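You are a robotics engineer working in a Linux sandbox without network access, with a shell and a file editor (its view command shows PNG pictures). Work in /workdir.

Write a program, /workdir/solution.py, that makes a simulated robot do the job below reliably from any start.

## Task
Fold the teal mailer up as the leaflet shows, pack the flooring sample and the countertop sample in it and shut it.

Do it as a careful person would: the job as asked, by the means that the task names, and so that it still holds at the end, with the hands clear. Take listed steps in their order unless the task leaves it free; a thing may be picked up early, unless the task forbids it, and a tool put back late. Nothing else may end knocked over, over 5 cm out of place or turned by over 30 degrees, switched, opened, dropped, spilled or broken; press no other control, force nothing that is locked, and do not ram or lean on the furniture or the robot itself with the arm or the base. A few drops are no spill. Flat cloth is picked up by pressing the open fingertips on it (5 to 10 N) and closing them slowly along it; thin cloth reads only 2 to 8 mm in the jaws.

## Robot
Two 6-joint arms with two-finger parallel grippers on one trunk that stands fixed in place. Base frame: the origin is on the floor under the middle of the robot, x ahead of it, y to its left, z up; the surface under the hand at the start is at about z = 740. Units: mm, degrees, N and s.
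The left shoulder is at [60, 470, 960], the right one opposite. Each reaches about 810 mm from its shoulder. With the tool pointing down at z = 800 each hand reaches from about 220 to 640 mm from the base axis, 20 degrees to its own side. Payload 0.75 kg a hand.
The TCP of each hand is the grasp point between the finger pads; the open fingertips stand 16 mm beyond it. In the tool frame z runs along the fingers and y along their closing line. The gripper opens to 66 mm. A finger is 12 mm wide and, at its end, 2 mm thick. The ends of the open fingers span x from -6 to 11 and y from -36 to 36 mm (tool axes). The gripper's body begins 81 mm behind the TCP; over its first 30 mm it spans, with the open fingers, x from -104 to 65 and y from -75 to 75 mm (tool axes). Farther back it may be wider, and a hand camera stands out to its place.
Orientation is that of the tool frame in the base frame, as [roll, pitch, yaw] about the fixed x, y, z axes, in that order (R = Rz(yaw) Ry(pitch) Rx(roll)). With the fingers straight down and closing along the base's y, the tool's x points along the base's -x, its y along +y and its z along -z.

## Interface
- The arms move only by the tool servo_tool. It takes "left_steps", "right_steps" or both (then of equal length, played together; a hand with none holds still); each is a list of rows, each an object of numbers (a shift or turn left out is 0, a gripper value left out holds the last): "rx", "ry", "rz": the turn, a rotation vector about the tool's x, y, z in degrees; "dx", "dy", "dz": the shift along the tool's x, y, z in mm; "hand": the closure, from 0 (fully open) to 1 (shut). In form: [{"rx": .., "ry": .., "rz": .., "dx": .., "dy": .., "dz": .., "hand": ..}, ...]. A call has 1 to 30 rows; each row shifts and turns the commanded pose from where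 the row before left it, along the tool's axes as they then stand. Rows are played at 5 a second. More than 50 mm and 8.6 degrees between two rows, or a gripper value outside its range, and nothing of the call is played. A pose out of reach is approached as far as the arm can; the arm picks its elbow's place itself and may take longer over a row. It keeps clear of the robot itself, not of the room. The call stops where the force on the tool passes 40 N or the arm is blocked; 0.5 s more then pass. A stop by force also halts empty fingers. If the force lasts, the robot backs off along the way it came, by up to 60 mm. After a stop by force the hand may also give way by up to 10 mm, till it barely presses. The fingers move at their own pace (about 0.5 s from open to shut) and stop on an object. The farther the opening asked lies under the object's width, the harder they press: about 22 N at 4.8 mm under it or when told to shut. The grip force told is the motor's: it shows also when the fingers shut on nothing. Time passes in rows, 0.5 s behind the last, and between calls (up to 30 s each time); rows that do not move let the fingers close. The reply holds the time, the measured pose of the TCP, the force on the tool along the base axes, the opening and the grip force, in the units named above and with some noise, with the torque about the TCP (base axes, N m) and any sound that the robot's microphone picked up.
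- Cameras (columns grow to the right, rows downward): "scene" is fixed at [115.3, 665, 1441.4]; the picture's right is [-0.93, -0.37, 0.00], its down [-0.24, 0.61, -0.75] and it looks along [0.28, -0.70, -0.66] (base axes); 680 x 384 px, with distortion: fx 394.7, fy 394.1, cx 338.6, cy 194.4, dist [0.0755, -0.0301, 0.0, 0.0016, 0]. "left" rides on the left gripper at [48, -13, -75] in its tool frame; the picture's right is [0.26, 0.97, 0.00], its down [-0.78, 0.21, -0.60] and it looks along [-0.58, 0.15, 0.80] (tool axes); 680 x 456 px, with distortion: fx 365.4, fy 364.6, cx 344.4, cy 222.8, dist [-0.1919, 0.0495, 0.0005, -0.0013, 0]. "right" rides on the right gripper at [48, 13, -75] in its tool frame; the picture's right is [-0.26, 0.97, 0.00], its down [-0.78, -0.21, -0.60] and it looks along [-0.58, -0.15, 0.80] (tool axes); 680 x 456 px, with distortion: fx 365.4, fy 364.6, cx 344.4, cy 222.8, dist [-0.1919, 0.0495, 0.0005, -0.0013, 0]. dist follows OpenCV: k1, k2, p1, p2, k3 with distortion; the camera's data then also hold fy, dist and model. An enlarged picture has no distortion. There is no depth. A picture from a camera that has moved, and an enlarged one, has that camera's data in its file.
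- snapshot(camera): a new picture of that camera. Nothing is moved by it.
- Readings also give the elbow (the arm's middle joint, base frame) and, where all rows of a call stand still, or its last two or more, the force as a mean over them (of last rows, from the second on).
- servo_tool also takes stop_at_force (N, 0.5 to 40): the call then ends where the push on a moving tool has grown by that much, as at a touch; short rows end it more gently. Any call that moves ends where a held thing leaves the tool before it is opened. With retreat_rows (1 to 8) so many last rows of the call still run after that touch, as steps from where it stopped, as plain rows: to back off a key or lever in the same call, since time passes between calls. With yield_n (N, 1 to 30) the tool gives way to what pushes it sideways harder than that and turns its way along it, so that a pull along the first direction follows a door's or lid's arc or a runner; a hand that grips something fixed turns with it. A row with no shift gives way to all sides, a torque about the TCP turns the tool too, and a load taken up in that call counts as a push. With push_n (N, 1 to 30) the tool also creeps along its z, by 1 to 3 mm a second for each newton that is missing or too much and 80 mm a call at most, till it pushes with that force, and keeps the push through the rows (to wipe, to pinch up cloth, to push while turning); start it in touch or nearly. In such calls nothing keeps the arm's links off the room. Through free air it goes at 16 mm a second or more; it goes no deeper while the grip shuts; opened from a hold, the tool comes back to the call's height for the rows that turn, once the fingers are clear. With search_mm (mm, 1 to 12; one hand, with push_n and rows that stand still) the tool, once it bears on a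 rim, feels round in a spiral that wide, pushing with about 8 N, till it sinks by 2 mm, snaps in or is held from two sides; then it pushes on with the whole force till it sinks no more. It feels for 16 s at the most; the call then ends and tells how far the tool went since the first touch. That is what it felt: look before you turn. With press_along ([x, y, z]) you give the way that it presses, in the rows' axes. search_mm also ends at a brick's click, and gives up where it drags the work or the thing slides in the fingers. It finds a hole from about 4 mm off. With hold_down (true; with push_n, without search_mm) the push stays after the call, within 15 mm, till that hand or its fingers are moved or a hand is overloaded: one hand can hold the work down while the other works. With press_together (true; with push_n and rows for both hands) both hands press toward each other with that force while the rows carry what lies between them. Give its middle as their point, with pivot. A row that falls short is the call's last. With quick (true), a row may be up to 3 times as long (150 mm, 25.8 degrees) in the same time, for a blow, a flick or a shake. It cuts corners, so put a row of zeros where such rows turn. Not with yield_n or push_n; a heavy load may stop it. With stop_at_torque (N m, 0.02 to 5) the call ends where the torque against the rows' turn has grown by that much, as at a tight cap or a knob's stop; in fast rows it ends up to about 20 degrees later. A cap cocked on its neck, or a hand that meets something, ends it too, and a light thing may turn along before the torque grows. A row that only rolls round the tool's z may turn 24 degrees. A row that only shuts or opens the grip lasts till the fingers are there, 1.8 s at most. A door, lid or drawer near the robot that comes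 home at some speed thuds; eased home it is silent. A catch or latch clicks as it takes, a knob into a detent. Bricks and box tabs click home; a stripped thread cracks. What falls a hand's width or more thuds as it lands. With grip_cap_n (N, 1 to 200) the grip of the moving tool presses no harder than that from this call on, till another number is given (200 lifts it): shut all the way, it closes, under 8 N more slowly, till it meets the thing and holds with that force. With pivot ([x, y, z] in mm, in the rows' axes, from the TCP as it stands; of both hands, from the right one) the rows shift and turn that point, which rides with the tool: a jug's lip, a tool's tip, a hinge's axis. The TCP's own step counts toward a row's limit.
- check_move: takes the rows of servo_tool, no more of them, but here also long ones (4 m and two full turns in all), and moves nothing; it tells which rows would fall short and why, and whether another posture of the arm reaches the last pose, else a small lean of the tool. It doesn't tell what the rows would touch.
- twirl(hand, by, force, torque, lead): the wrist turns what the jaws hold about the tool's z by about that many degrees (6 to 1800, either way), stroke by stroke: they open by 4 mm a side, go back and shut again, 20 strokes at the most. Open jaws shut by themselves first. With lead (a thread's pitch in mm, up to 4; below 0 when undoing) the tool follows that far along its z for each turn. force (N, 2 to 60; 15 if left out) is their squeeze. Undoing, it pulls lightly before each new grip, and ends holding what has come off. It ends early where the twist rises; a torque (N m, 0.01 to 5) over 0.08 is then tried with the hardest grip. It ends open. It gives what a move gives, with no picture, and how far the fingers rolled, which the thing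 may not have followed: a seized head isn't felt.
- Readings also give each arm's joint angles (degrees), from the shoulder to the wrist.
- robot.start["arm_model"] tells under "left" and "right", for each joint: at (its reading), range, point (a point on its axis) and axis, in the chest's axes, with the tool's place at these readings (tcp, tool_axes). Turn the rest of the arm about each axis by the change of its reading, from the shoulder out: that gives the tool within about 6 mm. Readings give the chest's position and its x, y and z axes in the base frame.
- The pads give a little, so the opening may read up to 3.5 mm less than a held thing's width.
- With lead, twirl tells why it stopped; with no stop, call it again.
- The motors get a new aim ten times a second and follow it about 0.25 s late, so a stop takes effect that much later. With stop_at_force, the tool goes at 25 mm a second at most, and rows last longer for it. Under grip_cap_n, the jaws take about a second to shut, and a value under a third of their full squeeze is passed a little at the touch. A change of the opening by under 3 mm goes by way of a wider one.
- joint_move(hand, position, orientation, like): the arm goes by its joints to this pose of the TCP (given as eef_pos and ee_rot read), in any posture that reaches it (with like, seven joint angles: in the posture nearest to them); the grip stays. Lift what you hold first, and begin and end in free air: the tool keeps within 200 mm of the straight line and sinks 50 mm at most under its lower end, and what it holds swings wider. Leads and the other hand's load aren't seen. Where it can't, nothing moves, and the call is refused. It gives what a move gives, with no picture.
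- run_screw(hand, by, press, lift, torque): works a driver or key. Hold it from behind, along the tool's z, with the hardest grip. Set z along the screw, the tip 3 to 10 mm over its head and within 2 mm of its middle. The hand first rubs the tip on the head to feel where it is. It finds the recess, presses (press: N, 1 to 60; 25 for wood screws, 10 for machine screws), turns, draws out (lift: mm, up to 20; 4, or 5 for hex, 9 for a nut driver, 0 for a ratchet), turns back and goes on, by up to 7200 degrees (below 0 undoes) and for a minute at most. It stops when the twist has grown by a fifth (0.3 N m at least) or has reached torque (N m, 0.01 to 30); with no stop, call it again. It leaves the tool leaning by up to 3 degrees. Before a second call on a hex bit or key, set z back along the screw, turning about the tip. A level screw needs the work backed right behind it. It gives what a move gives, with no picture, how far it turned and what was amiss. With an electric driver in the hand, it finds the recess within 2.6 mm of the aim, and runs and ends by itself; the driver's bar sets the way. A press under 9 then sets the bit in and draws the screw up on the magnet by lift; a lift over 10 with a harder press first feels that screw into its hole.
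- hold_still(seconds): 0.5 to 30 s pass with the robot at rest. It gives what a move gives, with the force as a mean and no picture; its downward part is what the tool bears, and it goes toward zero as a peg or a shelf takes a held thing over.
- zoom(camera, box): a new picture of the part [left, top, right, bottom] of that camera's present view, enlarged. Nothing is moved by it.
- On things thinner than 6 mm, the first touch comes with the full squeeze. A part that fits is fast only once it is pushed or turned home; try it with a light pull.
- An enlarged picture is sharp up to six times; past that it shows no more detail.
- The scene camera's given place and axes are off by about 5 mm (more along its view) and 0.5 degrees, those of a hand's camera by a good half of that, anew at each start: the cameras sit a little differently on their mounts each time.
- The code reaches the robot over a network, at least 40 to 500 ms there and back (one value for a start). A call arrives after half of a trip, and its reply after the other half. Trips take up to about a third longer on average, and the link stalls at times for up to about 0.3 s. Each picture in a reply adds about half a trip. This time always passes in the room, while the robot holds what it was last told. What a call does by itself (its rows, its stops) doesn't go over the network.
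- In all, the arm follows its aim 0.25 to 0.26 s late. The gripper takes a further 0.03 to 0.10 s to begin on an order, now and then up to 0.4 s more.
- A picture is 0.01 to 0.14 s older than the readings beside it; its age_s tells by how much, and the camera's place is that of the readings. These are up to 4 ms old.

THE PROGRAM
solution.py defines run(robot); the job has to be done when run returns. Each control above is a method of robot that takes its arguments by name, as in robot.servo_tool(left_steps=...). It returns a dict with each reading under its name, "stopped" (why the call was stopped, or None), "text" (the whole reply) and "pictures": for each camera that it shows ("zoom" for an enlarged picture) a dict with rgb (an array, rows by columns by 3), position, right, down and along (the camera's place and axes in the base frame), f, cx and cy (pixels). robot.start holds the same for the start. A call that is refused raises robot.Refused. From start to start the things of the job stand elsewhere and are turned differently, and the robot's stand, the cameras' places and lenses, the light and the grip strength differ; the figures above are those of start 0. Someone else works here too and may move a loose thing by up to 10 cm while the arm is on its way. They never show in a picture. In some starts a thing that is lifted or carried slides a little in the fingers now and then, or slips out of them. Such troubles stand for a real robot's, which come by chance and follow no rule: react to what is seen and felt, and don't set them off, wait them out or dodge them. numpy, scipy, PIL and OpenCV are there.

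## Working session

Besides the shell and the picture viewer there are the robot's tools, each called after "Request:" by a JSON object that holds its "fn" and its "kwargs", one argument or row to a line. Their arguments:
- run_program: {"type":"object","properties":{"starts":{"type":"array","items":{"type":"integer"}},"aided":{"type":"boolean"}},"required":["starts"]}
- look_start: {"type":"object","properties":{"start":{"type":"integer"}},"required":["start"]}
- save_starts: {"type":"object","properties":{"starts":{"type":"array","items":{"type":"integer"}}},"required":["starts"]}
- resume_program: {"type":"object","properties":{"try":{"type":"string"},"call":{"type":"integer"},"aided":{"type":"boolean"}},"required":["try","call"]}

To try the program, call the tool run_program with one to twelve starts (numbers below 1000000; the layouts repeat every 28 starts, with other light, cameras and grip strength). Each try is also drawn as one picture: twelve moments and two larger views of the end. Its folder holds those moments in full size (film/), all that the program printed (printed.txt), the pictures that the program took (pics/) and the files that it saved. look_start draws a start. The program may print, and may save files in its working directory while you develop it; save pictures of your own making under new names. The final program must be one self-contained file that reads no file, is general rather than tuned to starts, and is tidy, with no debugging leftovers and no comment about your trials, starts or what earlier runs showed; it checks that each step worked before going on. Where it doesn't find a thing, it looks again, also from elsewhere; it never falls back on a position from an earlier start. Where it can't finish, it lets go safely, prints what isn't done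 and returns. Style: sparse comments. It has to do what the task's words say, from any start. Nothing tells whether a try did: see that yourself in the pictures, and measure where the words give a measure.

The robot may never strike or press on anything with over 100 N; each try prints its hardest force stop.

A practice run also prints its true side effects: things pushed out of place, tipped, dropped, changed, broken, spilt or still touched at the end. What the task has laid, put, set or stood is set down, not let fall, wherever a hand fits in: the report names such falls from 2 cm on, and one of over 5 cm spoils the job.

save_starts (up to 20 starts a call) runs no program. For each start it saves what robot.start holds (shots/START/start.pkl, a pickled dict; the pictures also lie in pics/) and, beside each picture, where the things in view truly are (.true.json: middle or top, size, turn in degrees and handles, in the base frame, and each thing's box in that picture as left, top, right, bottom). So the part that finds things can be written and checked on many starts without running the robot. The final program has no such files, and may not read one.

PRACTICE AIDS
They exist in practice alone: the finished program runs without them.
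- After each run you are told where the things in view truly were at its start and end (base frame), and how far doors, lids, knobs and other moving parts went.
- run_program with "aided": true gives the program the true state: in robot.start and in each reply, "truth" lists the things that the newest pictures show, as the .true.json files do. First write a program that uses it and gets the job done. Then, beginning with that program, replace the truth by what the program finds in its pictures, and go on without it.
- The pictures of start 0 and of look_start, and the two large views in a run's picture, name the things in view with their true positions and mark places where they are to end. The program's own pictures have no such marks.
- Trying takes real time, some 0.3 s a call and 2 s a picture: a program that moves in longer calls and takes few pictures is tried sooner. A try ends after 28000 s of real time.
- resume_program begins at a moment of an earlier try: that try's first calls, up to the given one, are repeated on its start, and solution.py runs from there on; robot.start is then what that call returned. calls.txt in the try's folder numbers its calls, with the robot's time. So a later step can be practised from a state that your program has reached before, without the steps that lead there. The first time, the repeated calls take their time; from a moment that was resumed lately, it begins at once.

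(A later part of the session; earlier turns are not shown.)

```bash
cd /workdir && sed -n 1,420p src/d_job.py
```

```text
# ---------------------------------------------------------------- the job

HALF_DEPTH, WALL, LID = 56.6, 65.2, 109.2
# Where the mailer is put (x, y, yaw) so that the hands can get at a part of it.
FOR_BACK, FOR_EARS, FOR_FRONT, FOR_LID = (305, 0, -90), (316, 0, -90), (333, 15, -56), (340, 0, -90)
FOR_SIDE = {RIGHT: (313, 25, -75), LEFT: (305, -15, -105)}
# The blank sweeps the table this far to either side.
WORK_WIDTH = 275
# Nearer to the robot's plate than this, a hand on the table has to lean away from it.
NEAR = PLATE_EDGE + 90


def crease_force(length, angle, radius):
    """About what it takes to bend a crease of that length, at that distance from it."""
    return .074 * length * (min(angle, 12) + .38 * max(0, angle - 12)) / radius


class Flap:
    """A flap that lies on the table, and the open hand that works on it with one finger."""

    def __init__(self, job, crease, lean, camera):
        self.job, self.lean, self.camera = job, lean, camera
        if crease == 'front':
            self.side, self.hinge, self.length, self.width = RIGHT, (55, -HALF_DEPTH), 65, 180
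            self.ways = (0, -1), (1, 0)
        else:
            self.side = crease[1]
            u, v, self.length, self.width = {'back ear': (90, 82, 50.2, 60), 'inner': (165, 0, 61, 107)}[crease[0]]
            self.hinge, self.ways = (self.side * u, v), ((self.side, 0), (0, -1))
        corner = TIP[0] + 5 * camera * np.sign(lean)
        self.outer_tip = np.array([corner, np.sign(self.axes(0)[:, 1] @ self.out) * OPENING / 2, TIP[2]])

    @property
    def out(self):
        return self.job.way(*self.ways[0])

    def at(self, out, z):
        return self.job.at(*self.hinge, z) + out * self.out

    def axes(self, tilt):
        toward = self.job.way(*self.ways[1])
        return rot(np.cross(UP, self.out), tilt) @ leaning(toward, self.lean, self.camera * toward)


class Job(Sight):

    def __init__(self, robot):
        super().__init__(robot)
        self.samples = {}

    # ------------------------------------------------------------ the mailer's frame

    @property
    def u(self):
        return np.array([*cs(self.state[5]), 0])

    @property
    def v(self):
        return np.cross(UP, self.u)

    def way(self, u, v):
        return u * self.u + v * self.v

    def at(self, u, v, z):
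        return np.r_[self.state[:2], TABLE + z] + self.way(u, v)

    def across(self, side, lean, tilt=0):
        """A hand that closes along v and leans to its side."""
        return rot(self.u, tilt) @ leaning(side * self.u, lean, -side * self.u)

    def along(self, lean, tilt=0):
        """A hand that closes along u and leans toward the front."""
        return rot(self.v, tilt) @ leaning(-self.v, lean, -self.v)

    def lies_at(self, place, within):
        return np.linalg.norm((self.state[[0, 1, 5]] - place) * (1, 1, 2)) < within

    def way_to(self, place, point):
        """The points that one on the mailer passes, and the turns so far, as the mailer slides to a place."""
        shift, spin = np.r_[place[:2] - self.state[:2], 0], place[2] - self.state[5]
        middle, count = self.at(0, 0, 0), int(2 + abs(spin) / 8)
        return [(middle + shift * t + rot(UP, spin * t) @ (point - middle), rot(UP, spin * t))
                for t in np.arange(1, count + 1) / count]

    # ------------------------------------------------------------ trying and checking

    def until(self, what, action, done, tries=4):
        for _ in range(tries):
            try:
                action()
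            except Failed:
                self.withdraw(LEFT, RIGHT)
                self.look()
            if done():
                return
        raise Failed(f'could not {what}')

    def withdraw(self, *sides):
        for side in sides:
            arm = self.arms[side]
            with suppress(Failed):
                if arm.point[2] < TABLE + 150:
                    self.arms.release(side, min(OPENING, arm.gap + 25), 50)
                    self.arms.lift(side, height=max(130, arm.goal[2] - TABLE))
        self.rest(*sides)

    def still_there(self):
        """A last look before a hand closes in."""
        if self.look() > 25:
            raise Failed('the mailer was moved')

    def stands(self, crease, low, high):
        """Looks whether a crease's angle is in the range."""
        self.look(anywhere(crease, (low + high) / 2, 0, 110))
        return low <= self.angle(crease) <= high

    # ------------------------------------------------------------ moving and holding the mailer

    def press_on(self, spots, axes, force):
        """Puts shut fingers on the blank."""
        for side in spots:
            self.arms[side].tip = TIP
        self.arms.together({side: [(self.at(*spot, 90), axes[side], 0, FREE)] for side, spot in spots.items()}, swing=7, rest=1)
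        self.still_there()
        self.arms.together({side: [(self.at(*spot, 8),)] for side, spot in spots.items()})
        self.arms.land(spots, force)

    def hold_floor(self, side, spot, axes, force):
        self.press_on({side: spot}, {side: axes}, force)
        self.arms.calm(side)

    def drag(self, place):
        """Slides the flat blank on the table with a finger on each side flap."""
        def awkward(side, spot):
            points = [self.at(*spot, 0), self.way_to(place, self.at(*spot, 0))[-1][0]]
            reach = max(np.linalg.norm((p + 55 * outward(side) - shoulder(side))[:2]) for p in points)
            return max(0, reach - 510) / 30 + max(0, 290 - min(p[0] for p in points)) / 20 + abs(spot[0]) / 300

        def pushing(side):
            start = self.arms[side].point
            points = [p for p, _ in self.way_to(place, start)]
            end = points[-1] + .12 * (points[-1] - start)
            force = 5 * (end - start) / max(10, np.linalg.norm(end - start)) - 12 * UP
            return [(p, None, None, force) for p in (*points, end)]

        spots = {side: min(((side * u, v) for u in (125, 195) for v in (40, 0, -35)), key=lambda s: awkward(side, s))
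                 for side in NAME}
        self.press_on(spots, {side: leaning(sided(side, 2 * (self.at(*spot, 0)[0] < NEAR), 1), 15, -AHEAD)
                              for side, spot in spots.items()}, 10)
        self.arms.together({side: pushing(side) for side in NAME}, step=10)
        self.state[[0, 1, 5]] = place
        self.arms.lift(LEFT, RIGHT)

    def bring(self, place, within=14):
        """Slides the mailer to a place, by a wall or an ear if one stands."""
        def slide():
            ears = [side for side in (LEFT, RIGHT) if self.angle(('back ear', side)) > 80]
            if ears:
                if self.angle('back') > 70:
                    self.hold_front(ears[0], 10, 20)
                else:
                    self.hold_upright(ears[0], 85, 85)
                self.carry(ears[0], place)
                self.arms.release(ears[0], 30, 90)
            else:
                self.drag(place)
            self.rest(LEFT, RIGHT)
            self.look()

        if not self.lies_at(place, within):
            self.until('slide the mailer', slide, lambda: self.lies_at(place, within), 6)

    def hold_front(self, side, u, lean=28):
        """Holds the mailer down by its front wall; that is set just short of upright, for the rims to pass inside it."""
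        self.arms[side].tip = TIP
        axes = self.across(side, lean, 1.3)
        spot = lambda: self.at(side * u, -HALF_DEPTH - 1, 51)
        self.arms.go(side, (spot() + 60 * UP - 30 * axes[:, 2], axes, 42, FREE), swing=7, rest=1)
        self.still_there()
        axes = self.across(side, lean, 1.3)
        self.arms.go(side, (spot() - 35 * axes[:, 2], axes), (spot(),))
        self.arms.settle(side, 1)
        self.arms.grip(side)
        self.arms.press(side, 16)

    def hold_upright(self, side, u, v):
        """Pinches a side wall or a back ear."""
        self.arms[side].tip = TIP
        self.arms.go(side, (self.at(side * u, v, 95), self.along(8, -side * 2), 30, FREE), swing=7, rest=1)
        self.still_there()
        self.arms.go(side, (self.at(side * u, v, 75), self.along(8, -side * 2)), (self.at(side * u, v, 28),), step=15)
        self.arms.settle(side, 2)
        self.arms.grip(side)

    def carry(self, side, place):
        """Slides the mailer with the hand that holds it."""
        arm = self.arms[side]
        self.arms.go(side, *[(p + UP, spin @ arm.axes, None, FREE) for p, spin in self.way_to(place, arm.goal)], step=8, swing=3)
        self.arms.settle(side)
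        self.state[[0, 1, 5]] = place

    # ------------------------------------------------------------ flaps that lie flat

    def pry(self, crease, lean, camera, cap, top=30, rate=2.5):
        """Clamps a flap between one finger at its edge and one behind its crease, and rocks it up."""
        flap = Flap(self, crease, lean, camera)
        side, arms = flap.side, self.arms
        arm = arms[side]
        arm.tip = outer = flap.outer_tip
        inner = outer * (1, -1, 1)
        arms.go(side, (flap.at(flap.length + 9, 70), flap.axes(6), OPENING, FREE), swing=7, rest=1)
        self.still_there()
        arms.go(side, (flap.at(flap.length + 9, 5), flap.axes(6)))
        arms.land([side], 12)
        arm.shift = arm.shift - (arm.point[2] - TABLE) * UP
        edge = arm.point

        # The inner finger's height on the card tells how the hand is really tilted.
        arm.tip, pivot = inner, edge + flap.axes(2.6) @ (inner - outer)
        arms.go(side, (pivot, flap.axes(2.6), None, -12 * UP), (pivot, flap.axes(-1.5)))
        skew = np.degrees((arm.point[2] - TABLE - 2.6) / 67)

        # The outer finger nudges the blank, so that it is right at the edge.
        arm.tip = outer
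        arms.go(side, (edge + 2 * UP, flap.axes(6 + skew), None, FREE))
        arms.skim(side, flap.at(flap.length - 4, 0))
        arms.land([side], 12, 1.5)
        edge = arm.point
        if edge[2] > TABLE + 1.8:
            raise Failed('the finger got on top of the flap')
        self.state[:2] += flap.out[:2] * ((edge - flap.at(flap.length, 0)) @ flap.out)
        arm.tip, pivot = inner, edge + flap.axes(2.6 + skew) @ (inner - outer)
        load = -20.5 * UP - 3.5 * flap.out
        arms.go(side, (pivot, flap.axes(2.6 + skew), None, -12 * UP), (pivot, flap.axes(2 + skew), None, -20.5 * UP))
        arms.go(side, *[(pivot - k * flap.out, None, OPENING - 2 * k, load) for k in range(4)], (pivot - 3 * flap.out, None, 0),
                rest=2, grip_cap_n=cap)
        arm.tip = inner * (1, (arm.gap + 2) / OPENING, 1)
        pivot = arm.stay()
        arms.go(side, (pivot, flap.axes(-10), None, load), swing=2.5)
        arms.go(side, (pivot, flap.axes(-top), None, load), swing=rate, rest=10)
        if arm.gap < 30:
            raise Failed('the flap slipped off the finger')
        arms.go(side, (pivot, None, OPENING, -3 * UP), (pivot, None, None, FREE), (pivot + 15 * UP,), (pivot + 80 * UP, flap.axes(0)))
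        arms.grip(side, OPENING, 0)
        self.state = bent(self.state, {crease: .3 * top})

    def fold(self, crease, lean, camera, tilt, end, step, dwell):
        """Gets a finger under a pried flap and folds it far over, as the card springs back."""
        flap = Flap(self, crease, lean, camera)
        side, length = flap.side, flap.length
        self.arms[side].tip = flap.outer_tip
        radius = length - 12
        force = lambda t: crease_force(flap.width, t, radius)
        arc = lambda t, r=radius: flap.at(r * cs(t)[0], 2 + r * cs(t)[1])
        push = lambda t: force(t) * (UP * cs(t)[0] - flap.out * cs(t)[1])
        over = lambda *span: [(arc(t), None, None, push(t)) for t in np.linspace(*span)]
        rising = [(flap.at(length * cs(t)[0] - 2 - cs(tilt)[1] * min(12, t), max(2, length * cs(t)[1] - 12 * cs(tilt)[0])),
                   None, None, -flap.out * max(7, force(t))) for t in range(4, 76 - tilt, 7)]
        start = self.angle(crease)
        if start < 35:
            self.arms.go(side, (flap.at(length + 8, 80), flap.axes(tilt), OPENING, FREE), (flap.at(length + 8, 5),))
            self.arms.skim(side, flap.at(length - 1, 0))
            self.arms.go(side, *rising, *over(85 - tilt, 120, 6), step=step)
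        else:
            beside = length * cs(start)[0] + 18
            self.arms.go(side, (flap.at(beside, 100), flap.axes(tilt), OPENING, FREE), (flap.at(beside, radius * cs(start)[1]),))
            self.arms.go(side, *over(start, 120, 6), step=step)
        # The blank turns a little about the finger that holds it.
        self.state = bent(self.state, {crease: 120})
        self.look()
        self.arms.go(side, *over(125, end, 6), step=step)
        self.arms.wait(dwell)
        self.arms.go(side, *[(arc(t), None, None, push(t) * max(0, t - 110) / 70) for t in np.arange(end - 16, 79, -15)],
                     (arc(75, length + 8), None, None, FREE), (arc(80, length + 45),), step=20)

    def fold_back_ear(self, side):
        ear = 'back ear', side

        def action():
            self.bring(FOR_BACK, 24)
            if self.angle(ear) < 20:
                self.pry(ear, 15, 1, 8)
            self.hold_floor(-side, (-side * 50, 10), leaning(outward(-side), 30, -AHEAD), 20)
            self.fold(ear, 0, 1, 8, 168, 10, 7)
            self.arms.lift(-side)
            self.rest(LEFT, RIGHT)

        self.until(f'fold the {NAME[side]} back ear', action, lambda: self.stands(ear, 85, 115), 5)

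    def fold_front(self):
        end = 146

        def action():
            nonlocal end
            self.bring(FOR_FRONT)
            if self.angle('front') < 20:
                self.pry('front', 0, -1, 12, 19, .6)
            self.hold_floor(LEFT, (-48, 24), leaning(self.way(-1, .4), 26, -self.v), 22)
            self.fold('front', 10, -1, 12, end, 2.5, 10)
            end = min(end + 5, 160)
            self.arms.lift(LEFT)
            self.rest(LEFT, RIGHT)

        self.until('fold the front wall', action, lambda: self.stands('front', 86, 100), 10)

    def sweep_front_ear(self, side):
        """Sweeps the ear round to the wall's inside and pinches its crease."""
        self.arms[side].tip = TIP
        axes, radius = self.across(side, 15, 2), 36

        def at(t, gap=None, up=0):
            u, v = radius * np.array(cs(t))
            gap = max(0, v + 10) if gap is None else gap
            return (self.at(side * (90 + u), v - 59 - gap / 2, np.interp(t, (20, 70), (48, 40)) + up),
                    rot(self.u, np.interp(t, (-10, 50), (-17, 0))) @ axes, gap)

        def push(t):
            return crease_force(60, max(0, t), radius) * self.way(-side * cs(t)[1], cs(t)[0]) * (t < 125)

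        self.arms.go(side, (*at(-52, 0, 55), FREE), at(-52), swing=7)
        self.arms.go(side, *[(*at(t), push(t)) for t in (*range(-38, 106, 13), 120, 130, 140)], step=12)
        self.arms.go(side, at(150, 20), at(162, 10), (at(180, 0)[0] + 1.5 * self.v, axes, 0), rest=25)
        if self.arms[side].gap > 4:
            self.state = bent(self.state, {('front ear', side): 100})
        self.arms.go(side, at(160, 18), *map(at, (140, 120, 100, 85)), at(85, None, 60), step=15)

    def fold_front_ear(self, side):
        def action():
            self.bring(FOR_EARS)
            self.hold_front(-side, 42)
            self.sweep_front_ear(side)
            self.arms.release(-side, 40)
            self.rest(LEFT, RIGHT)
            self.look()

        self.until(f'fold the {NAME[side]} front ear', action, lambda: self.angle(('front ear', side)) > 80)

    def pry_side(self, side):
        inner = 'inner', side

        def action():
            self.bring(FOR_EARS, 24)
            self.pry(inner, 0, 1, 9)
            self.rest(side)

        self.until(f'lift the {NAME[side]} side flap', action, lambda: self.stands(inner, 4, 25), 5)

    # ------------------------------------------------------------ back and side walls

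    def haul_back_wall(self):
        """Pinches the left back ear and swings the wall up by it till the ear meets the floor; keeps hold."""
        arm, start = self.arms[LEFT], max(0, self.angle('back'))
        arm.tip = TIP
        ear = lambda t: self.at(-87, HALF_DEPTH + 39 * (cs(t)[0] - cs(t)[1]), 1.5 + 39 * (cs(t)[0] + cs(t)[1]))
        axes = lambda t: self.along(min(t, 88) - 46)
        self.arms.go(LEFT, (ear(start) + 70 * UP, axes(max(35, start)), 30, FREE), (ear(start) + 25 * UP,), (ear(start), axes(start)))
        self.arms.settle(LEFT)
        self.arms.grip(LEFT)
        off = arm.point - ear(start)
        self.arms.go(LEFT, *[(ear(t) + off, axes(t), 0, -UP * np.interp(t, (40, 80), (2, 10))) for t in np.linspace(start, 95, 13)[1:]],
                     step=2.5, swing=2)
        self.arms.calm(LEFT)

    def raise_back_wall(self):
        self.until('take hold of the front wall', lambda: self.hold_front(RIGHT, 40), lambda: self.arms[RIGHT].opening == 0)
        self.carry(RIGHT, FOR_SIDE[RIGHT])
        self.arms.press(RIGHT, 16)
        self.look()
        for _ in range(3):
            self.haul_back_wall()
            if self.stands('back', 84, 100):
                self.arms.release(RIGHT, 40, 90)
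                return self.arms.press(LEFT, 21)
            self.arms.release(LEFT)
            self.stands('back', 20, 60)
        raise Failed('could not raise the back wall')

    def ease_back_wall(self, degrees):
        """Lets the held wall lean out a little, as the side wall's rim must pass inside it."""
        arm, hinge, spin = self.arms[LEFT], self.at(0, HALF_DEPTH, 1.5), rot(self.u, -degrees)
        self.arms.go(LEFT, (hinge + spin @ (arm.stay() - hinge), spin @ arm.axes, None, -7 * UP), step=1.5)
        self.arms.settle(LEFT)
        self.arms.calm(LEFT)
        self.state[MAILER.index['back']] -= degrees

    def lean_lid_back(self):
        """Bends the lid back, so that its wings are out of the side flaps' way."""
        self.arms[RIGHT].tip = TIP
        at = lambda t, u, r, off=0: self.at(u, HALF_DEPTH - r * cs(t)[1] - off * cs(t)[0], 66.7 + r * cs(t)[0] - off * cs(t)[1])
        place = self.state[[0, 1, 5]]
        for _ in range(3):
            self.arms.go(RIGHT, (at(15, 65, 145), self.along(22, 30), 0, FREE), (at(8, -5, 145),), swing=7)
            self.arms.go(RIGHT, *[(at(t, -5, 150, 6),) for t in np.linspace(0, -60, 8)], step=7, rest=20)
            self.arms.go(RIGHT, *[(at(t, -5, 145, 6),) for t in np.linspace(-60, -15, 4)], (at(0, 95, 150),), step=15)
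            self.stand_back(RIGHT)
            self.look(anywhere('lid', -32, -60, 10))
            if not self.lies_at(place, 20):
                self.hold_front(RIGHT, 40)
                self.carry(RIGHT, place)
                self.arms.release(RIGHT, 40, 90)
                self.rest(RIGHT)
                self.look()
            if self.angle('lid') < -22:
                return
        raise Failed('could not bend the lid back')

    def lift_side(self, side):
        """Gets a finger under the side flap and creases the outer wall upright."""
        self.arms[side].tip = TIP + (0, np.sign(self.along(0)[:, 1] @ self.u) * side * OPENING / 2, 0)

        def at(u, z, tilt=45, inward=0):
            return self.at(side * u, -8, z), self.along(0, side * tilt), OPENING, -inward * side * self.u

        def arc(t):
            radius = np.interp(t, (0, 45), (122, 106))
            return at(95 + radius * cs(t)[0], 4 + radius * cs(t)[1], 45, 2 * cs(t)[1])

        self.arms.go(side, at(240, 110, 30), at(240, 25), at(238, 8), swing=7)
```

```bash
cd /workdir && sed -n 420,810p src/d_job.py
```

```text
        self.arms.go(side, at(240, 110, 30), at(240, 25), at(238, 8), swing=7)
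        self.arms.skim(side, self.at(side * 219, -8, 0), 3.5)
        self.arms.go(side, *map(arc, (8, 16, 24, 32, 42, 52, 62, 72, 82, 92)), step=6)
        self.arms.wait(4)
        self.arms.go(side, arc(70), arc(50), at(200, 75), at(235, 90, 40), step=12)

    def roll_side(self, side):
        """Rolls the inner wall over the ears and down, and works its tabs into their slots."""
        arms, arm = self.arms, self.arms[side]
        arm.tip = TIP

        def at(u, z, tilt, gap, inward=0, down=0):
            """A waypoint that has the inner fingertip at (u, z)."""
            c, s = gap / 2 * np.array(cs(tilt))
            return self.at(side * (u + c), -8, z - s), self.along(8, side * tilt), gap, -inward * side * self.u - down * UP

        arms.go(side, at(215, 115, 45, OPENING), at(205, 66, 45, OPENING), swing=7)
        arms.go(side, *[at(u, z, 45, OPENING, 2 * (u < 100)) for u, z in ((175, 70), (150, 84), (128, 87), (88, 86), (72, 89))], step=6)
        arms.settle(side, 2)
        # The finger must drag away from the creases, or only the inner one bends.
        arms.go(side, at(59, 80, 38, 47, 3, 2), at(54, 66, 27, 46, 2, 3), at(56, 52, 18, 41, 1, 3), at(62, 39, 10, 33, 0, 3),
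                step=3, swing=2.5)
        # The rim's crease has to take a set, or it holds the tabs up.
        arms.wait(18)
        arms.go(side, at(64, 26, 0, 30, 2, 2), at(64, 10, 0, 30), step=5)
        arms.settle(side, 2)
        for _ in range(3):
            gaps = (*range(29, 13, -1), *np.arange(13, 5.9, -.5))
            arms.go(side, *[at(94 - g, np.interp(g, (6, 30), (12, 10)), 0, g) for g in gaps], step=3, rest=2)
            wall = np.r_[arm.point[:2], arm.goal[2]]
            arms.go(side, *[(wall - .3 * k * UP, None, 6 + .3 * k) for k in range(20)])
            if 'click' in arms.heard:
                break
            arms.go(side, at(64, 10, 0, 30))
        rim = np.r_[wall[:2], TABLE + 67]
        arms.go(side, (wall, None, 20), (rim + 14 * UP,), step=12)
        for inward in (2, 5):
            spot = rim - inward * side * self.u
            arms.go(side, (spot + 10 * UP, None, 0))
            arms.settle(side, 2)
            arms.go(side, *[(spot, None, None, -force * UP) for force in (0, 4, 10, 15, 19)], rest=4)
            arms.go(side, (spot + 2 * UP, None, None, FREE), (spot + 14 * UP,))
        arms.go(side, (rim + 32 * UP,))

    def look_at_side(self, side, *expected):
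        self.arms[side].tip = TIP
        self.arms.go(side, (self.at(side * 115, -55, 150), self.along(0), OPENING, FREE), swing=7, rest=1)
        chain = [(name, side) for name in ('outer', 'rim', 'inner')]
        shapes = [expected, (0, 0, 0), (0, 0, 10), (86, 94, 86)] + [(a, b, b) for a in (30, 50, 70) for b in (5, 30, 55)]
        self.look([dict(zip(chain, angles)) for angles in shapes])
        return [self.angle(crease) for crease in chain]

    def fold_side(self, side):
        """The other hand holds the mailer throughout."""
        for _ in range(5):
            try:
                if self.angle(('outer', side)) < 20:
                    self.lift_side(side)
                    if self.look_at_side(side, 48, 0, 12)[0] < 20:
                        self.pry(('inner', side), 0, 1, 9)
                        continue
                self.arms.heard = ''
                self.roll_side(side)
            except Failed:
                self.withdraw(side)
            outer, rim, inner = self.look_at_side(side, 86, 94, 86)
            if 'click' in self.arms.heard and outer > 75 and rim + inner > 150:
                self.state = bent(self.state, {(name, side): 90 for name in ('front ear', 'back ear', 'outer', 'rim', 'inner')})
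                return
        raise Failed(f'could not lock the {NAME[side]} side wall')

    def fold_right_side(self):
        self.ease_back_wall(5)
        self.fold_side(RIGHT)

    def fold_left_side(self):
        self.hold_upright(RIGHT, 90, 5)
        self.arms.release(LEFT, 26, 90)
        self.rest(LEFT, out=300)
        self.carry(RIGHT, FOR_SIDE[LEFT])
        self.arms.press(RIGHT, 16)
        self.look()
        self.fold_side(LEFT)
        self.rest(LEFT)
        self.carry(RIGHT, FOR_LID)
        self.arms.release(RIGHT, 26, 90)
        self.rest(RIGHT)
        self.look()

    # ------------------------------------------------------------ samples

    def grasp(self, shape, state):
        """Takes a sample from the table across its width; gives the hand."""
        side = RIGHT if state[1] < 0 else LEFT
        arm = self.arms[side]
        arm.tip = TIP
        spot = lambda: np.r_[state[:2], TABLE + 8]
        ways = [frame(-UP, np.array([*cs(state[5] + half), 0])) for half in (0, 180)]
        axes = min(ways, key=lambda a: abs(arm.joints(spot(), a, np.array([40, 30, 70, 0, 60, 0.0]))[5] - 20))
        if state[0] < NEAR:
            length, width = axes[:, 0], axes[:, 1]
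            axes = turn(np.cross(UP, 30 * length[0] * length + 10 * width[0] * width)) @ axes
        self.arms.go(side, (spot() - 100 * axes[:, 2] + 40 * axes[:, 0], axes, OPENING, FREE), swing=7, rest=2)
        seen = self.fit_sample(shape, self.view(side), state)
        if seen is not None:
            axes, state = rot(UP, seen[5] - state[5]) @ axes, seen
            self.arms.go(side, (spot() + 60 * UP, axes), (spot() + 25 * UP,))
            self.arms.settle(side, 2)
            seen = self.fit_sample(shape, self.view(side), state, whole=False)
        if seen is None or np.linalg.norm(seen[:2] - state[:2]) > 6:
            raise Failed(f'the {shape.name} was moved')
        self.arms.go(side, (spot(),), step=8)
        if arm.point[2] > TABLE + 13:
            raise Failed(f'a finger came down on the {shape.name}')
        self.arms.grip(side)
        self.holds(side, shape)
        return side

    def holds(self, side, shape):
        if abs(self.arms[side].gap + 1 - shape.width) > 4:
            raise Failed(f'the {shape.name} is not in the fingers')

    def set_down(self, side, shape, spot):
        """Lowers the held sample till it rests, with its underside at about that spot, and lets go."""
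        self.arms.settle(side, 2)
        self.holds(side, shape)
        self.arms.go(side, (spot + 14 * UP,), step=8)
        self.arms.land([side], 2)
        self.holds(side, shape)
        self.arms.release(side, shape.width + 7, 100)

    def park(self, side, shape):
        """Lays the held sample lengthwise beside the working area."""
        arm, blank_edges = self.arms[side], MAILER.edges(self.state, UP)[0]
        spots = [sided(side, x, WORK_WIDTH + shape.width / 2 + 5, TABLE) for x in range(300, 500, 10)]
        crowded = lambda p: (np.abs(blank_edges - p)[:, :2] < (shape.length / 2 + 10, shape.width / 2 + 15)).all(1).any()
        spot = min(spots, key=lambda p: abs(p[0] - arm.goal[0]) + 1000 * crowded(p))
        heading = np.degrees(np.arctan2(arm.axes[1, 0], arm.axes[0, 0]))
        self.arms.go(side, (arm.goal + 20 * UP,), (spot + 28 * UP, rot(UP, -wrap(heading, 180)) @ arm.axes), step=15)
        self.set_down(side, shape, spot)
        self.samples[shape.name] = np.r_[spot, 0, 0, 0]

    def lay_in(self, side, shape, height):
        self.arms.go(side, (self.arms[side].goal + 25 * UP,), step=15)
        self.arms.go(side, (self.at(side * 200, -10, 33), self.across(side, 0)), step=25)
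        self.holds(side, shape)
        self.look()
        self.arms.go(side, (self.at(side * 180, 0, 93), self.across(side, 0)), (self.at(0, 3, 93),), step=20)
        self.set_down(side, shape, self.at(0, 3, height))

    def locate(self, shape, home):
        state = self.samples.pop(shape.name, None)
        return self.find_sample(shape, home) if state is None else state

    def make_room(self):
        """Moves aside the samples that lie where the blank will be swung."""
        for home, shape in SAMPLES.items():
            for _ in range(5):
                state = self.locate(shape, home)
                if np.abs(shape.edges(state, UP)[0][:, 1]).min() > WORK_WIDTH:
                    self.samples[shape.name] = state
                    break
                try:
                    self.park(self.grasp(shape, state), shape)
                except Failed:
                    self.withdraw(LEFT, RIGHT)
            else:
                raise Failed(f'could not move the {shape.name} aside')
            self.rest(LEFT, RIGHT)
        self.look()

    def filling(self, side):
        """Feels how high the mailer is filled."""
        self.look()
        self.arms.go(side, (self.at(0, 3, 130), self.across(side, 0), 0), (self.at(0, 3, 50),), step=20)
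        height = 60
        while self.arms[side].point[2] - TABLE < height - 2:
            height = self.arms[side].point[2] - TABLE
            self.arms.land([side], 2)
        self.arms.lift(side, height=130)
        self.rest(side)
        return height

    def pack(self):
        height = 3
        for home, shape in SAMPLES.items():
            for _ in range(6):
                self.bring(FOR_LID, 20)
                state = self.locate(shape, home)
                try:
                    side = self.grasp(shape, state)
                    if state[0] >= NEAR:
                        self.lay_in(side, shape, height)
                        break
                    self.park(side, shape)
                except Failed:
                    self.withdraw(LEFT, RIGHT)
                    if self.filling(home) > height + shape.height / 2:
                        break
            else:
                raise Failed(f'could not pack the {shape.name}')
            self.rest(LEFT, RIGHT)
            height += shape.height

    # ------------------------------------------------------------ lid

    def lid_axes(self, angle):
        """The way out along the lid and its inner normal, at an angle from upright toward shut."""
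        c, s = cs(angle)
        return c * UP - s * self.v, -c * self.v - s * UP

    def on_lid(self, angle, u, out, inward=0):
        along, normal = self.lid_axes(angle)
        return self.at(u, HALF_DEPTH + WALL * cs(self.angle('back'))[0], 66.5) + out * along + inward * normal

    def bend_tuck(self, end, slant=72, clearance=75):
        """Pinches the tuck flap from the side and rolls it over, which leaves the lid about upright."""
        self.arms[RIGHT].tip = TIP
        c, s = cs(slant)

        def at(angle, bend, back=0):
            along = self.lid_axes(angle + bend)[0]
            axes = frame(-c * along - s * self.u, along)
            return self.on_lid(angle, 52, LID) + 36 * along - back * axes[:, 2], axes

        lid = lambda: self.angle('back') + self.angle('lid') - 90
        self.arms.go(RIGHT, (*at(lid(), self.angle('tuck'), clearance), OPENING, FREE), swing=7, rest=1)
        self.still_there()
        self.arms.go(RIGHT, at(lid(), self.angle('tuck')))
        self.arms.grip(RIGHT)
        self.arms.go(RIGHT, *map(at, np.linspace(lid(), -5, 9), np.linspace(self.angle('tuck'), end, 9)), step=6, swing=4)
        self.arms.wait(6)
        sprung = .6 * end
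        self.arms.go(RIGHT, *[at(-5, t) for t in np.linspace(end, sprung, 4)], (*at(-5, sprung), 30), at(-5, sprung),
                     at(-5, sprung, 75), step=15)
        self.state = bent(self.state, {'lid': -8, 'tuck': sprung})

    def look_at_lid(self, lid, tuck):
        """Looks at the lid and its flaps from both sides, given the angles expected."""
        self.stand_back(LEFT, RIGHT)
        self.look(anywhere('lid', lid, -50, 90), anywhere('tuck', tuck, 0, 90),
                  *[anywhere(('wing', side), self.angle(('wing', side)), -20, 100) for side in NAME])

    def fold_tuck(self):
        def action():
            self.bring(FOR_LID, 20)
            self.hold_front(LEFT, 10, 20)
            self.bend_tuck(112)
            self.arms.release(LEFT)

        def done():
            self.look_at_lid(-8, 62)
            return self.angle('tuck') > 48

        self.until('fold the tuck flap', action, done)

    def sweep_wing(self, side):
        """Sweeps a wing round to the lid's inside and pinches its crease."""
        self.arms[side].tip = TIP
        along, (c, s) = self.lid_axes(-5)[0], cs(60)
        axes = frame(-c * along - s * side * self.u, along)

        def at(t, gap=OPENING, radius=42, back=0):
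            u, inward = radius * np.array(cs(t))
            return self.on_lid(-5, side * (81.8 + u), 45, inward + 2 - gap / 2) - back * axes[:, 2], axes, gap

        self.arms.go(side, (*at(-45, back=70), FREE), at(-45), swing=7)
        self.arms.go(side, *map(at, (-25, -5, 15, 30, 45, 60, 75, 90)), *[at(t, 42 * cs(t)[1] + 12) for t in (105, 120, 135)], step=10)
        self.arms.go(side, at(150, 24, 38), at(163, 15, 35), at(171, 10, 33), rest=25)
        self.arms.go(side, at(160, 22, 36), at(140, 42), at(120, 55), at(100, 62), at(85, back=70), step=15)

    def fold_wing(self, side):
        def action():
            self.bring(FOR_LID, 20)
            self.hold_front(-side, 10, 20)
            self.sweep_wing(side)
            self.arms.release(-side)
            self.state = bent(self.state, {('wing', side): 100})

        def done():
            self.look_at_lid(-8, self.angle('tuck'))
            return self.angle(('wing', side)) > 85

        self.until(f'fold the {NAME[side]} wing', action, done)

    def hold_rim(self):
        """Holds the mailer down by the top of its left wall, clear of the lid."""
        arm = self.arms[LEFT]
        arm.tip = TIP
        self.arms.go(LEFT, (self.at(-130, -5, 110), self.along(0, -50), 0, FREE), swing=7, rest=1)
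        self.still_there()
        self.arms.go(LEFT, (self.at(-88, -5, 76), self.along(0, -50)), step=15)
        self.arms.settle(LEFT)
        self.arms.land([LEFT], 18, 2)
        self.arms.calm(LEFT)
        if arm.point[2] < TABLE + 62:
            raise Failed('the finger missed the wall')

    def push_lid_shut(self):
        """One open hand: its far finger brings the lid down, its near one steers the tuck flap in."""
        self.arms[RIGHT].tip = TIP
        hinge = HALF_DEPTH + WALL * cs(self.angle('back'))[0]

        def at(ahead, z, gap=OPENING, down=0, lean=22):
            """A waypoint that has the near fingertip that far ahead of the lid's crease."""
            return self.at(-12, hinge - ahead + gap / 2, z), self.across(LEFT, -lean), gap, -down * UP

        def arc(t, radius):
            return at(radius * cs(t)[1], 66.5 + radius * cs(t)[0], lean=np.interp(t, (0, 40), (31, 22)))

        self.arms.go(RIGHT, at(43, 230, lean=31), at(-7, 222, lean=31), arc(-10, 140), arc(-10, 130))
        self.arms.go(RIGHT, *[arc(t, 125) for t in range(0, 51, 10)], step=5)
        self.arms.settle(RIGHT, 2)
        self.arms.go(RIGHT, at(94, 129, 52, 2), at(91.5, 116, 46, 3), step=2.5)
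        self.arms.settle(RIGHT, 2, 1.5)
        # The tuck flap stays pinched against the lid till its tip is well below the front wall's top.
        self.arms.go(RIGHT, at(97, 103, 51.5, 6), at(101, 90.5, 61.5, 9), at(104.5, 84, down=10), at(110, 80, down=9), step=1.2)
        self.arms.go(RIGHT, at(119, 77, down=7), at(132, 75, down=5), step=3)
        self.arms.land([RIGHT], 9, 2)
        self.arms.wait(8)

    def square_up(self):
        """Presses the front and back walls upright between the two hands, which draws the lid home."""
        def at(side, out, z, force=0):
            return self.at(side * 35, side * (HALF_DEPTH + out), z), self.across(side, 20), 0, -side * force * self.v

        self.arms.together({side: [at(side, 18, 120)] for side in NAME}, swing=7, rest=1)
        self.still_there()
        self.arms.together({side: [at(side, 18, 100), at(side, 18, 57)] for side in NAME}, step=15)
        self.arms.together({side: [at(side, 10, 57), at(side, 3, 57, 12)] for side in NAME}, step=1.5, rest=25)
        self.arms.together({side: [at(side, 5, 57), at(side, 18, 57), at(side, 18, 120)] for side in NAME}, step=12)

    def is_shut(self):
        self.look_at_lid(95, 85)
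        return self.angle('back') + self.angle('lid') > 174

    def shut(self):
        def action():
            if 20 < self.angle('lid') < 70:
                self.hold_rim()
                self.bend_tuck(108, 90, 50)
                self.arms.lift(LEFT, height=140)
                self.look_at_lid(-8, 60)
            if self.angle('lid') <= 20:
                self.bring(FOR_LID, 20)
            self.hold_rim()
            self.push_lid_shut()
            self.arms.lift(RIGHT, LEFT, height=140)
            if self.is_shut():
                self.square_up()

        self.until('shut the lid', action, self.is_shut)

    def steps(self):
        return [('finding the mailer', self.calibrate),
                ('making room', self.make_room),
                ('right back ear', lambda: self.fold_back_ear(RIGHT)),
                ('left back ear', lambda: self.fold_back_ear(LEFT)),
                ('front wall', self.fold_front),
                ('right front ear', lambda: self.fold_front_ear(RIGHT)),
                ('left front ear', lambda: self.fold_front_ear(LEFT)),
                ('prying the right side flap', lambda: self.pry_side(RIGHT)),
                ('prying the left side flap', lambda: self.pry_side(LEFT)),
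                ('back wall', self.raise_back_wall),
                ('leaning the lid back', self.lean_lid_back),
                ('right side wall', self.fold_right_side),
                ('left side wall', self.fold_left_side),
                ('packing the samples', self.pack),
                ('tuck flap', self.fold_tuck),
                ('right wing', lambda: self.fold_wing(RIGHT)),
                ('left wing', lambda: self.fold_wing(LEFT)),
                ('shutting the lid', self.shut)]


def run(robot):
    job = Job(robot)
    steps = job.steps()
    for number, (_, step) in enumerate(steps):
        try:
            step()
        except Failed as why:
            with suppress(Failed):
                job.withdraw(LEFT, RIGHT)
            print(f'Stopped: {why}. Not done:', ', '.join(name for name, _ in steps[number:]))
            return
    print('The mailer is folded, packed and shut.')
```

```bash
cd /workdir && cat dev/over.py dev/pv.py dev/base.py dev/lg.py dev/mk.py dev/x_force.py
```

```text
# ================= development overlay =================
import pickle,time,traceback,sys,zlib,base64
np.set_printoptions(precision=1,suppress=True,linewidth=200)
LOG=[]; DRY=False; RESUME=None; FIRST=0; LAST=99
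class Spy:
    """counts calls, logs the truth, hides it from the program"""
    def __init__(s,robot):
        s.r=robot; s.start=robot.start; s.Refused=robot.Refused; s.n=0; s.moved=0; s.t=robot.start.get('t',0); s.T={}; s.job=None; s.see(robot.start)
    def see(s,r):
        s.t=r.get('t',s.t); s.T={t['name']:t for t in r.get('truth') or []}
    def where(s):
        f=sys._getframe(2); o=[]
        while f and f.f_code.co_name!='run': o.append((f.f_code.co_name,f.f_lineno)); f=f.f_back
        return o[::-1]
    def __getattr__(s,name):
        def call(**k):
            try: r=getattr(s.r,name)(**k)
            except s.Refused as e: s.n+=1; LOG.append(('refused',s.n,str(e),s.where())); raise
            s.n+=1; s.see(r); j=s.job
            if not j or DRY: return r
            if name in('snapshot','zoom'):
                p=dict(next(iter(r['pictures'].values()))); p['rgb']=cv2.imencode('.jpg',p['rgb'],[1,93])[1]
                LOG.append(('pic',s.n,k['camera'],p,{h:(a.q.copy(),a.gap) for h,a in j.arms.arm.items()},j.state.copy(),{k:v.copy() for k,v in j.calibration.items()},s.T,s.where()))
            else:
                if name=='servo_tool': s.moved=s.n
                for a in j.arms.arm.values(): a.read(r)
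                LOG.append(('move',s.n,s.t,name,[h for h in NAME if NAME[h]+'_steps' in k],{h:(a.point,a.goal,a.axes,a.gap,np.array(r[a.name+'_contact_force']),a.q.copy(),a.shift.copy()) for h,a in j.arms.arm.items()},j.state.copy(),s.T,s.where(),r.get('stopped'),r.get('heard'),r['text'] if r.get('stopped') or 'reach' in r['text'] else ''))
            return r
        return call
def dump(j):
    sc=dict(vars(j.scene),maps=None,clear=np.zeros(j.scene.clear.shape,bool))
    return base64.b85encode(zlib.compress(pickle.dumps(({k:v for k,v in vars(j).items() if k not in('robot','arms','scene')},{h:dict(vars(a),command=tuple(a.command)) for h,a in j.arms.arm.items()},sc))))
def restore(spy):
    spy.n,blob=RESUME; V,A,sc=pickle.loads(zlib.decompress(base64.b85decode(blob))); j=Job.__new__(Job); vars(j).update(V); j.robot=spy; j.arms=Arms(spy); j.scene=View.__new__(View); vars(j.scene).update(sc)
    for h,a in j.arms.arm.items(): vars(a).update(A[h]); a.command=Row(*a.command); DRY or a.read(spy.start)
    return j
_fit=Sight.fit; _sample=Sight.fit_sample; _init=Failed.__init__
def fit(s,*a):
    f=_fit(s,*a); LOG.append(('fit',s.robot.n,f.state.copy(),0,f.hits,f.share,[(len(m.index),m.tried) for m in f.matches])); return f
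def fit_sample(s,shape,*a,**k):
    f=_sample(s,shape,*a,**k); LOG.append(('sample',s.robot.n,shape.name,(a[1] if f is None else f).copy(),int(f is not None),0)); return f
def init(s,why): _init(s,why); LOG.append(('failed',SPY[0].n,why)); DRY and DRY.failed(why)
Sight.fit=fit; Sight.fit_sample=fit_sample; Failed.__init__=init; SPY=[]
def run(robot):
    t0=time.time(); spy=robot if isinstance(robot,Spy) else Spy(robot); SPY.append(spy); name=''
    try:
        j=spy.job=restore(spy) if RESUME else Job(spy)
        for k,(name,step) in list(enumerate(j.steps()))[FIRST:LAST+1]:
            LOG.append(('step',spy.n,k,name,spy.moved,dump(j))); step()
            if DRY: DRY.report(name)
        LOG.append(('step',spy.n,k+1,'end',spy.moved,dump(j)))
    except Failed as e:
        print('FAILED',name,e)
        if DRY: raise
    except Exception as e:
        print('CRASH',repr(e),[(f.name,f.lineno) for f in traceback.extract_tb(e.__traceback__)][1:])
        if DRY: raise
    finally:
        print('real',round(time.time()-t0),'t',round(spy.t))
        if not DRY: pickle.dump(LOG,open('log.pkl','wb'))
"""pv.py RUN n1,n2,.. [map] [width]: pictures with the outline of the next fit"""
exec(open('dev/base.py').read())
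from PIL import Image
def pics(spec,mode='',W=660,cols=3):
    out=[]
    for run,ns in spec:
        A,P=load('runs/'+run); L=pickle.load(open('runs/%s/log.pkl'%run,'rb'))
        for n in ns:
            l=[p for p in P if p[1]>=n][0]; v=mkview(A,l); F=[f for f in L if f[0] in('fit','sample') and f[1]>=l[1]]; F=[f for f in F if f[1]==F[0][1]]; f=max(F,key=lambda f:f[4])
            shape,st=(MAILER,f[2]) if f[0]=='fit' else ([s for s in SAMPLES.values() if s.name==f[2]][0],f[3])
            im=v.rgb.copy() if mode in('','raw') else np.repeat(np.clip(v.maps[mode]*255,0,255).astype(np.uint8)[...,None],3,2)
            if mode!='raw':
                im[v.clear<.5]//=2; i,p,o=shape.silhouette(st,v.eye); m=v.match(shape,st,4)
                for k,q in zip(i,v.project(p)[0]): cv2.circle(im,tuple(np.round(q).astype(int)),1,(255,255,0) if k in m.index else (255,0,0),-1)
            im=cv2.resize(im,(W,int(im.shape[0]*W/im.shape[1])),interpolation=cv2.INTER_AREA)[:int(W*.68)]; im=np.pad(im,((0,int(W*.68)-len(im)),(0,0),(0,0))); cv2.putText(im,'%s %d'%(run[4:],l[1]),(4,16),0,.55,(255,0,0),2); out.append(im)
    out+=[out[0]*0]*(-len(out)%cols); Image.fromarray(np.vstack([np.hstack(out[i:i+cols]) for i in range(0,len(out),cols)])).save('dev/t.png')
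if __name__=='__main__':
    a=[x for x in sys.argv[1:] if x not in('raw','teal','warm')]; pics([(r,list(map(int,n.split(',')))) for r,n in zip(a[::2],a[1::2])],([x for x in sys.argv if x in('raw','teal','warm')]+[''])[0])
import sys,pickle,json,glob,time,os
exec(''.join(open('src/'+f).read() for f in sorted(os.listdir('src')) if f.endswith('.py')))
np.set_printoptions(precision=1,suppress=True,linewidth=200)
class R: pass
def load(d):
    L=pickle.load(open(d+'/log.pkl','rb')); r=R(); r.start=pickle.load(open('shots/4/start.pkl','rb')); A=Arms(r); return A,[l for l in L if l[0]=='pic']
def mkview(A,l,cal=None):
    _,n,cam,p,Q,state,C,T=l[:8]; C=cal or C; p=dict(p); p['rgb']=cv2.imdecode(p['rgb'],1); s={'scene':0,'left':-1,'right':1}[cam]
    for h in Q: A[h].q,A[h].gap=Q[h][:2]; A[h].offsets=C[h][6:12]; A[h].shift=base_shift(h,C[h][6:12],C[h][12:])
    v=View(p,A,s,C[s]); v.rgb=p['rgb']; v.T=T; v.n=n; return v
"""lg.py RUN [s] : steps+events | lg.py RUN m lo hi : moves | lg.py RUN f lo hi : fits"""
import sys,pickle,glob,numpy as np
NAME={1:'right',-1:'left'}
SHORT={'front wall':'front','back wall':'back','lid':'lid','tuck flap':'tuck'}
for s_,w_ in NAME.items(): SHORT.update({w_+' front ear':('front ear',s_),w_+' back ear':('back ear',s_),w_+' outer wall':('outer',s_),w_+' wall top':('rim',s_),w_+' inner wall':('inner',s_),w_+' lid wing':('wing',s_)})
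ORDER=['front','back','lid','tuck']+[(n,s) for s in (1,-1) for n in('front ear','back ear','outer','rim','inner','wing')]
def tag(k): return k[0] if isinstance(k,str) else 'LR'[k[1]>0]+''.join(w[0] for w in k[0].split())
def tang(T): return {SHORT[n[12:]]:t['now'] for n,t in T.items() if n[12:] in SHORT and 'now' in t}
def read(d):
    L=pickle.load(open('runs/%s/log.pkl'%d,'rb')); T={}; out=[]
    for l in L:
        if l[0] in('move','pic'): T={**T,**l[7]}
        out.append((l,T))
    return out
def pose(T):
    m=T.get('teal mailer'); return 'M%.0f,%.0f,%.0f/%.0f/%.0f'%(*m['centre'],m['yaw'],m['tilt']) if m else 'M?'
def local(T,p):
    m=T['teal mailer']; a=np.radians(m['yaw']); d=p-[*m['centre'][:2],740]; return np.array([d[0]*np.cos(a)+d[1]*np.sin(a),-d[0]*np.sin(a)+d[1]*np.cos(a),d[2]])
def elocal(st,p,rel=False):
    a=np.radians(st[5]); d=p-(0 if rel else np.r_[st[:2],740]); return np.array([d[0]*np.cos(a)+d[1]*np.sin(a),-d[0]*np.sin(a)+d[1]*np.cos(a),d[2]])
def place(w): return '>'.join(n for n,_ in w if n not in('<lambda>','until','action','go','together','play','call','view','zoomed','<listcomp>'))[-42:]
f3=lambda v:'%.0f,%.0f,%.0f'%tuple(v)
def changed(T,last):
    A=tang(T); s=' '.join('%s=%.0f'%(tag(k),A[k]) for k in ORDER if k in A and abs(A[k]-last.get(k,0))>=1); last.update({k:v for k,v in A.items() if abs(v-last.get(k,0))>=1}); return s
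if __name__=='__main__':
  for d in sorted(glob.glob('runs/'+sys.argv[1])):
    d=d[5:]; mode=(sys.argv[2:] or 's')[0]; lo,hi=map(int,(sys.argv[3:]+['0','9999'])[:2] if len(sys.argv)!=4 else (sys.argv[3],9999)); last={}; print('==',d); t=0; g=None; w=[]
    for l,T in read(d):
        if l[0]=='move': t=l[2]
        if l[0] in('move','pic'): w=l[8]
        if l[0]=='fit' and g is None and 'teal mailer' in T: m=T['teal mailer']; g=l[2][[0,1,5]]-[*m['centre'][:2],m['yaw']]
        if not lo<=l[1]<=hi: continue
        if l[0]=='step': print('%d t%.0f %s %s -> [%d %s]'%(l[1],t,pose(T),changed(T,last) if mode=='s' else '',l[2],l[3]))
        elif l[0] in('failed','refused'): print('  ',l[1],'!!',l[2][:90],place(w))
        elif l[0]=='move':
            if mode=='m':
                print(l[1],place(l[8])[-22:],*['%s(%s e%s F%s g%.1f)'%('LR'[h>0],f3(elocal(l[6],a[0])),f3(elocal(l[6],a[0]-a[1],1)),f3(elocal(l[6],a[4],1)),a[3]) for h,a in l[5].items() if h in l[4] or 'both' in sys.argv],pose(T),changed(T,last),l[9] or '',l[10] or '')
            elif l[10] or l[9] and 'held' not in l[9]: print('  ',l[1],place(l[8]),l[10] or '',(l[9] or '')[:60])
        elif l[0]=='fit' and mode in 'fe':
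            m=T.get('teal mailer'); A=tang(T); e=l[2][[0,1,5]]-[*m['centre'][:2],m['yaw']]-g; bad=['%s %.0f/%.0f'%(tag(k),l[2][6+i],A[k]) for i,k in enumerate(ORDER) if k in A and abs(l[2][6+i]-A[k])>(4 if mode=='f' else 10)]
            if mode=='f' or bad or np.abs(e).max()>3: print('  ',l[1],place(w)[-26:],'%.1f,%.1f,%.1f'%tuple(e),'hits %d %.2f'%l[4:6],*bad)
        elif l[0]=='sample' and mode in 'fes':
            s=T.get(l[2]); print('  ',l[1],l[2][:5],place(w)[-12:],f3(l[3][[0,1,5]]),'true',s and f3([*s['centre'][:2],s['yaw']]),l[4],'%.2f'%l[5])
"""mk.py [last step] | mk.py first last try [extra.py]: builds solution.py with the overlay"""
import sys,os,pickle
a=sys.argv[1:]; s=''.join(open('src/'+f).read() for f in sorted(os.listdir('src')) if f.endswith('.py'))
if a==['final']: open('solution.py','w').write(s); sys.exit()
s+=open('dev/over.py').read()
if len(a)==1: s+='LAST=%s\n'%a[0]
if len(a)>2:
    l=[l for l in pickle.load(open('runs/%s/log.pkl'%a[2],'rb')) if l[0]=='step' and l[2]==int(a[0])][0]
    s+='FIRST=%s; LAST=%s; RESUME=%r\n'%(a[0],a[1],(l[4],l[5])); print('resume',a[2],'call',l[4])
    for f in a[3:]: s+=open(f).read()
open('solution.py','w').write(s)
_push=Job.push_lid_shut
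def push(s):
    if not hasattr(s,'forced') and int(abs(s.robot.start['left_eef_pos'][1]*10))%4==0:
        s.forced=1; print('forced shut failure'); d=-14*s.v[:2]; s.state[:2]+=d
        try: _push(s)
        finally: s.state[:2]-=d
    else: _push(s)
Job.push_lid_shut=push
```

```bash
cd /workdir && python3 dev/pv.py 082_start31 54,74,77 082_start33 64,67,70 082_start37 65,68,71 raw && cp dev/t.png dev/t1.png && python3 dev/pv.py 082_start31 54,74,77 082_start33 64,67,70 082_start37 65,68,71 warm
```

```text
(no output)
```

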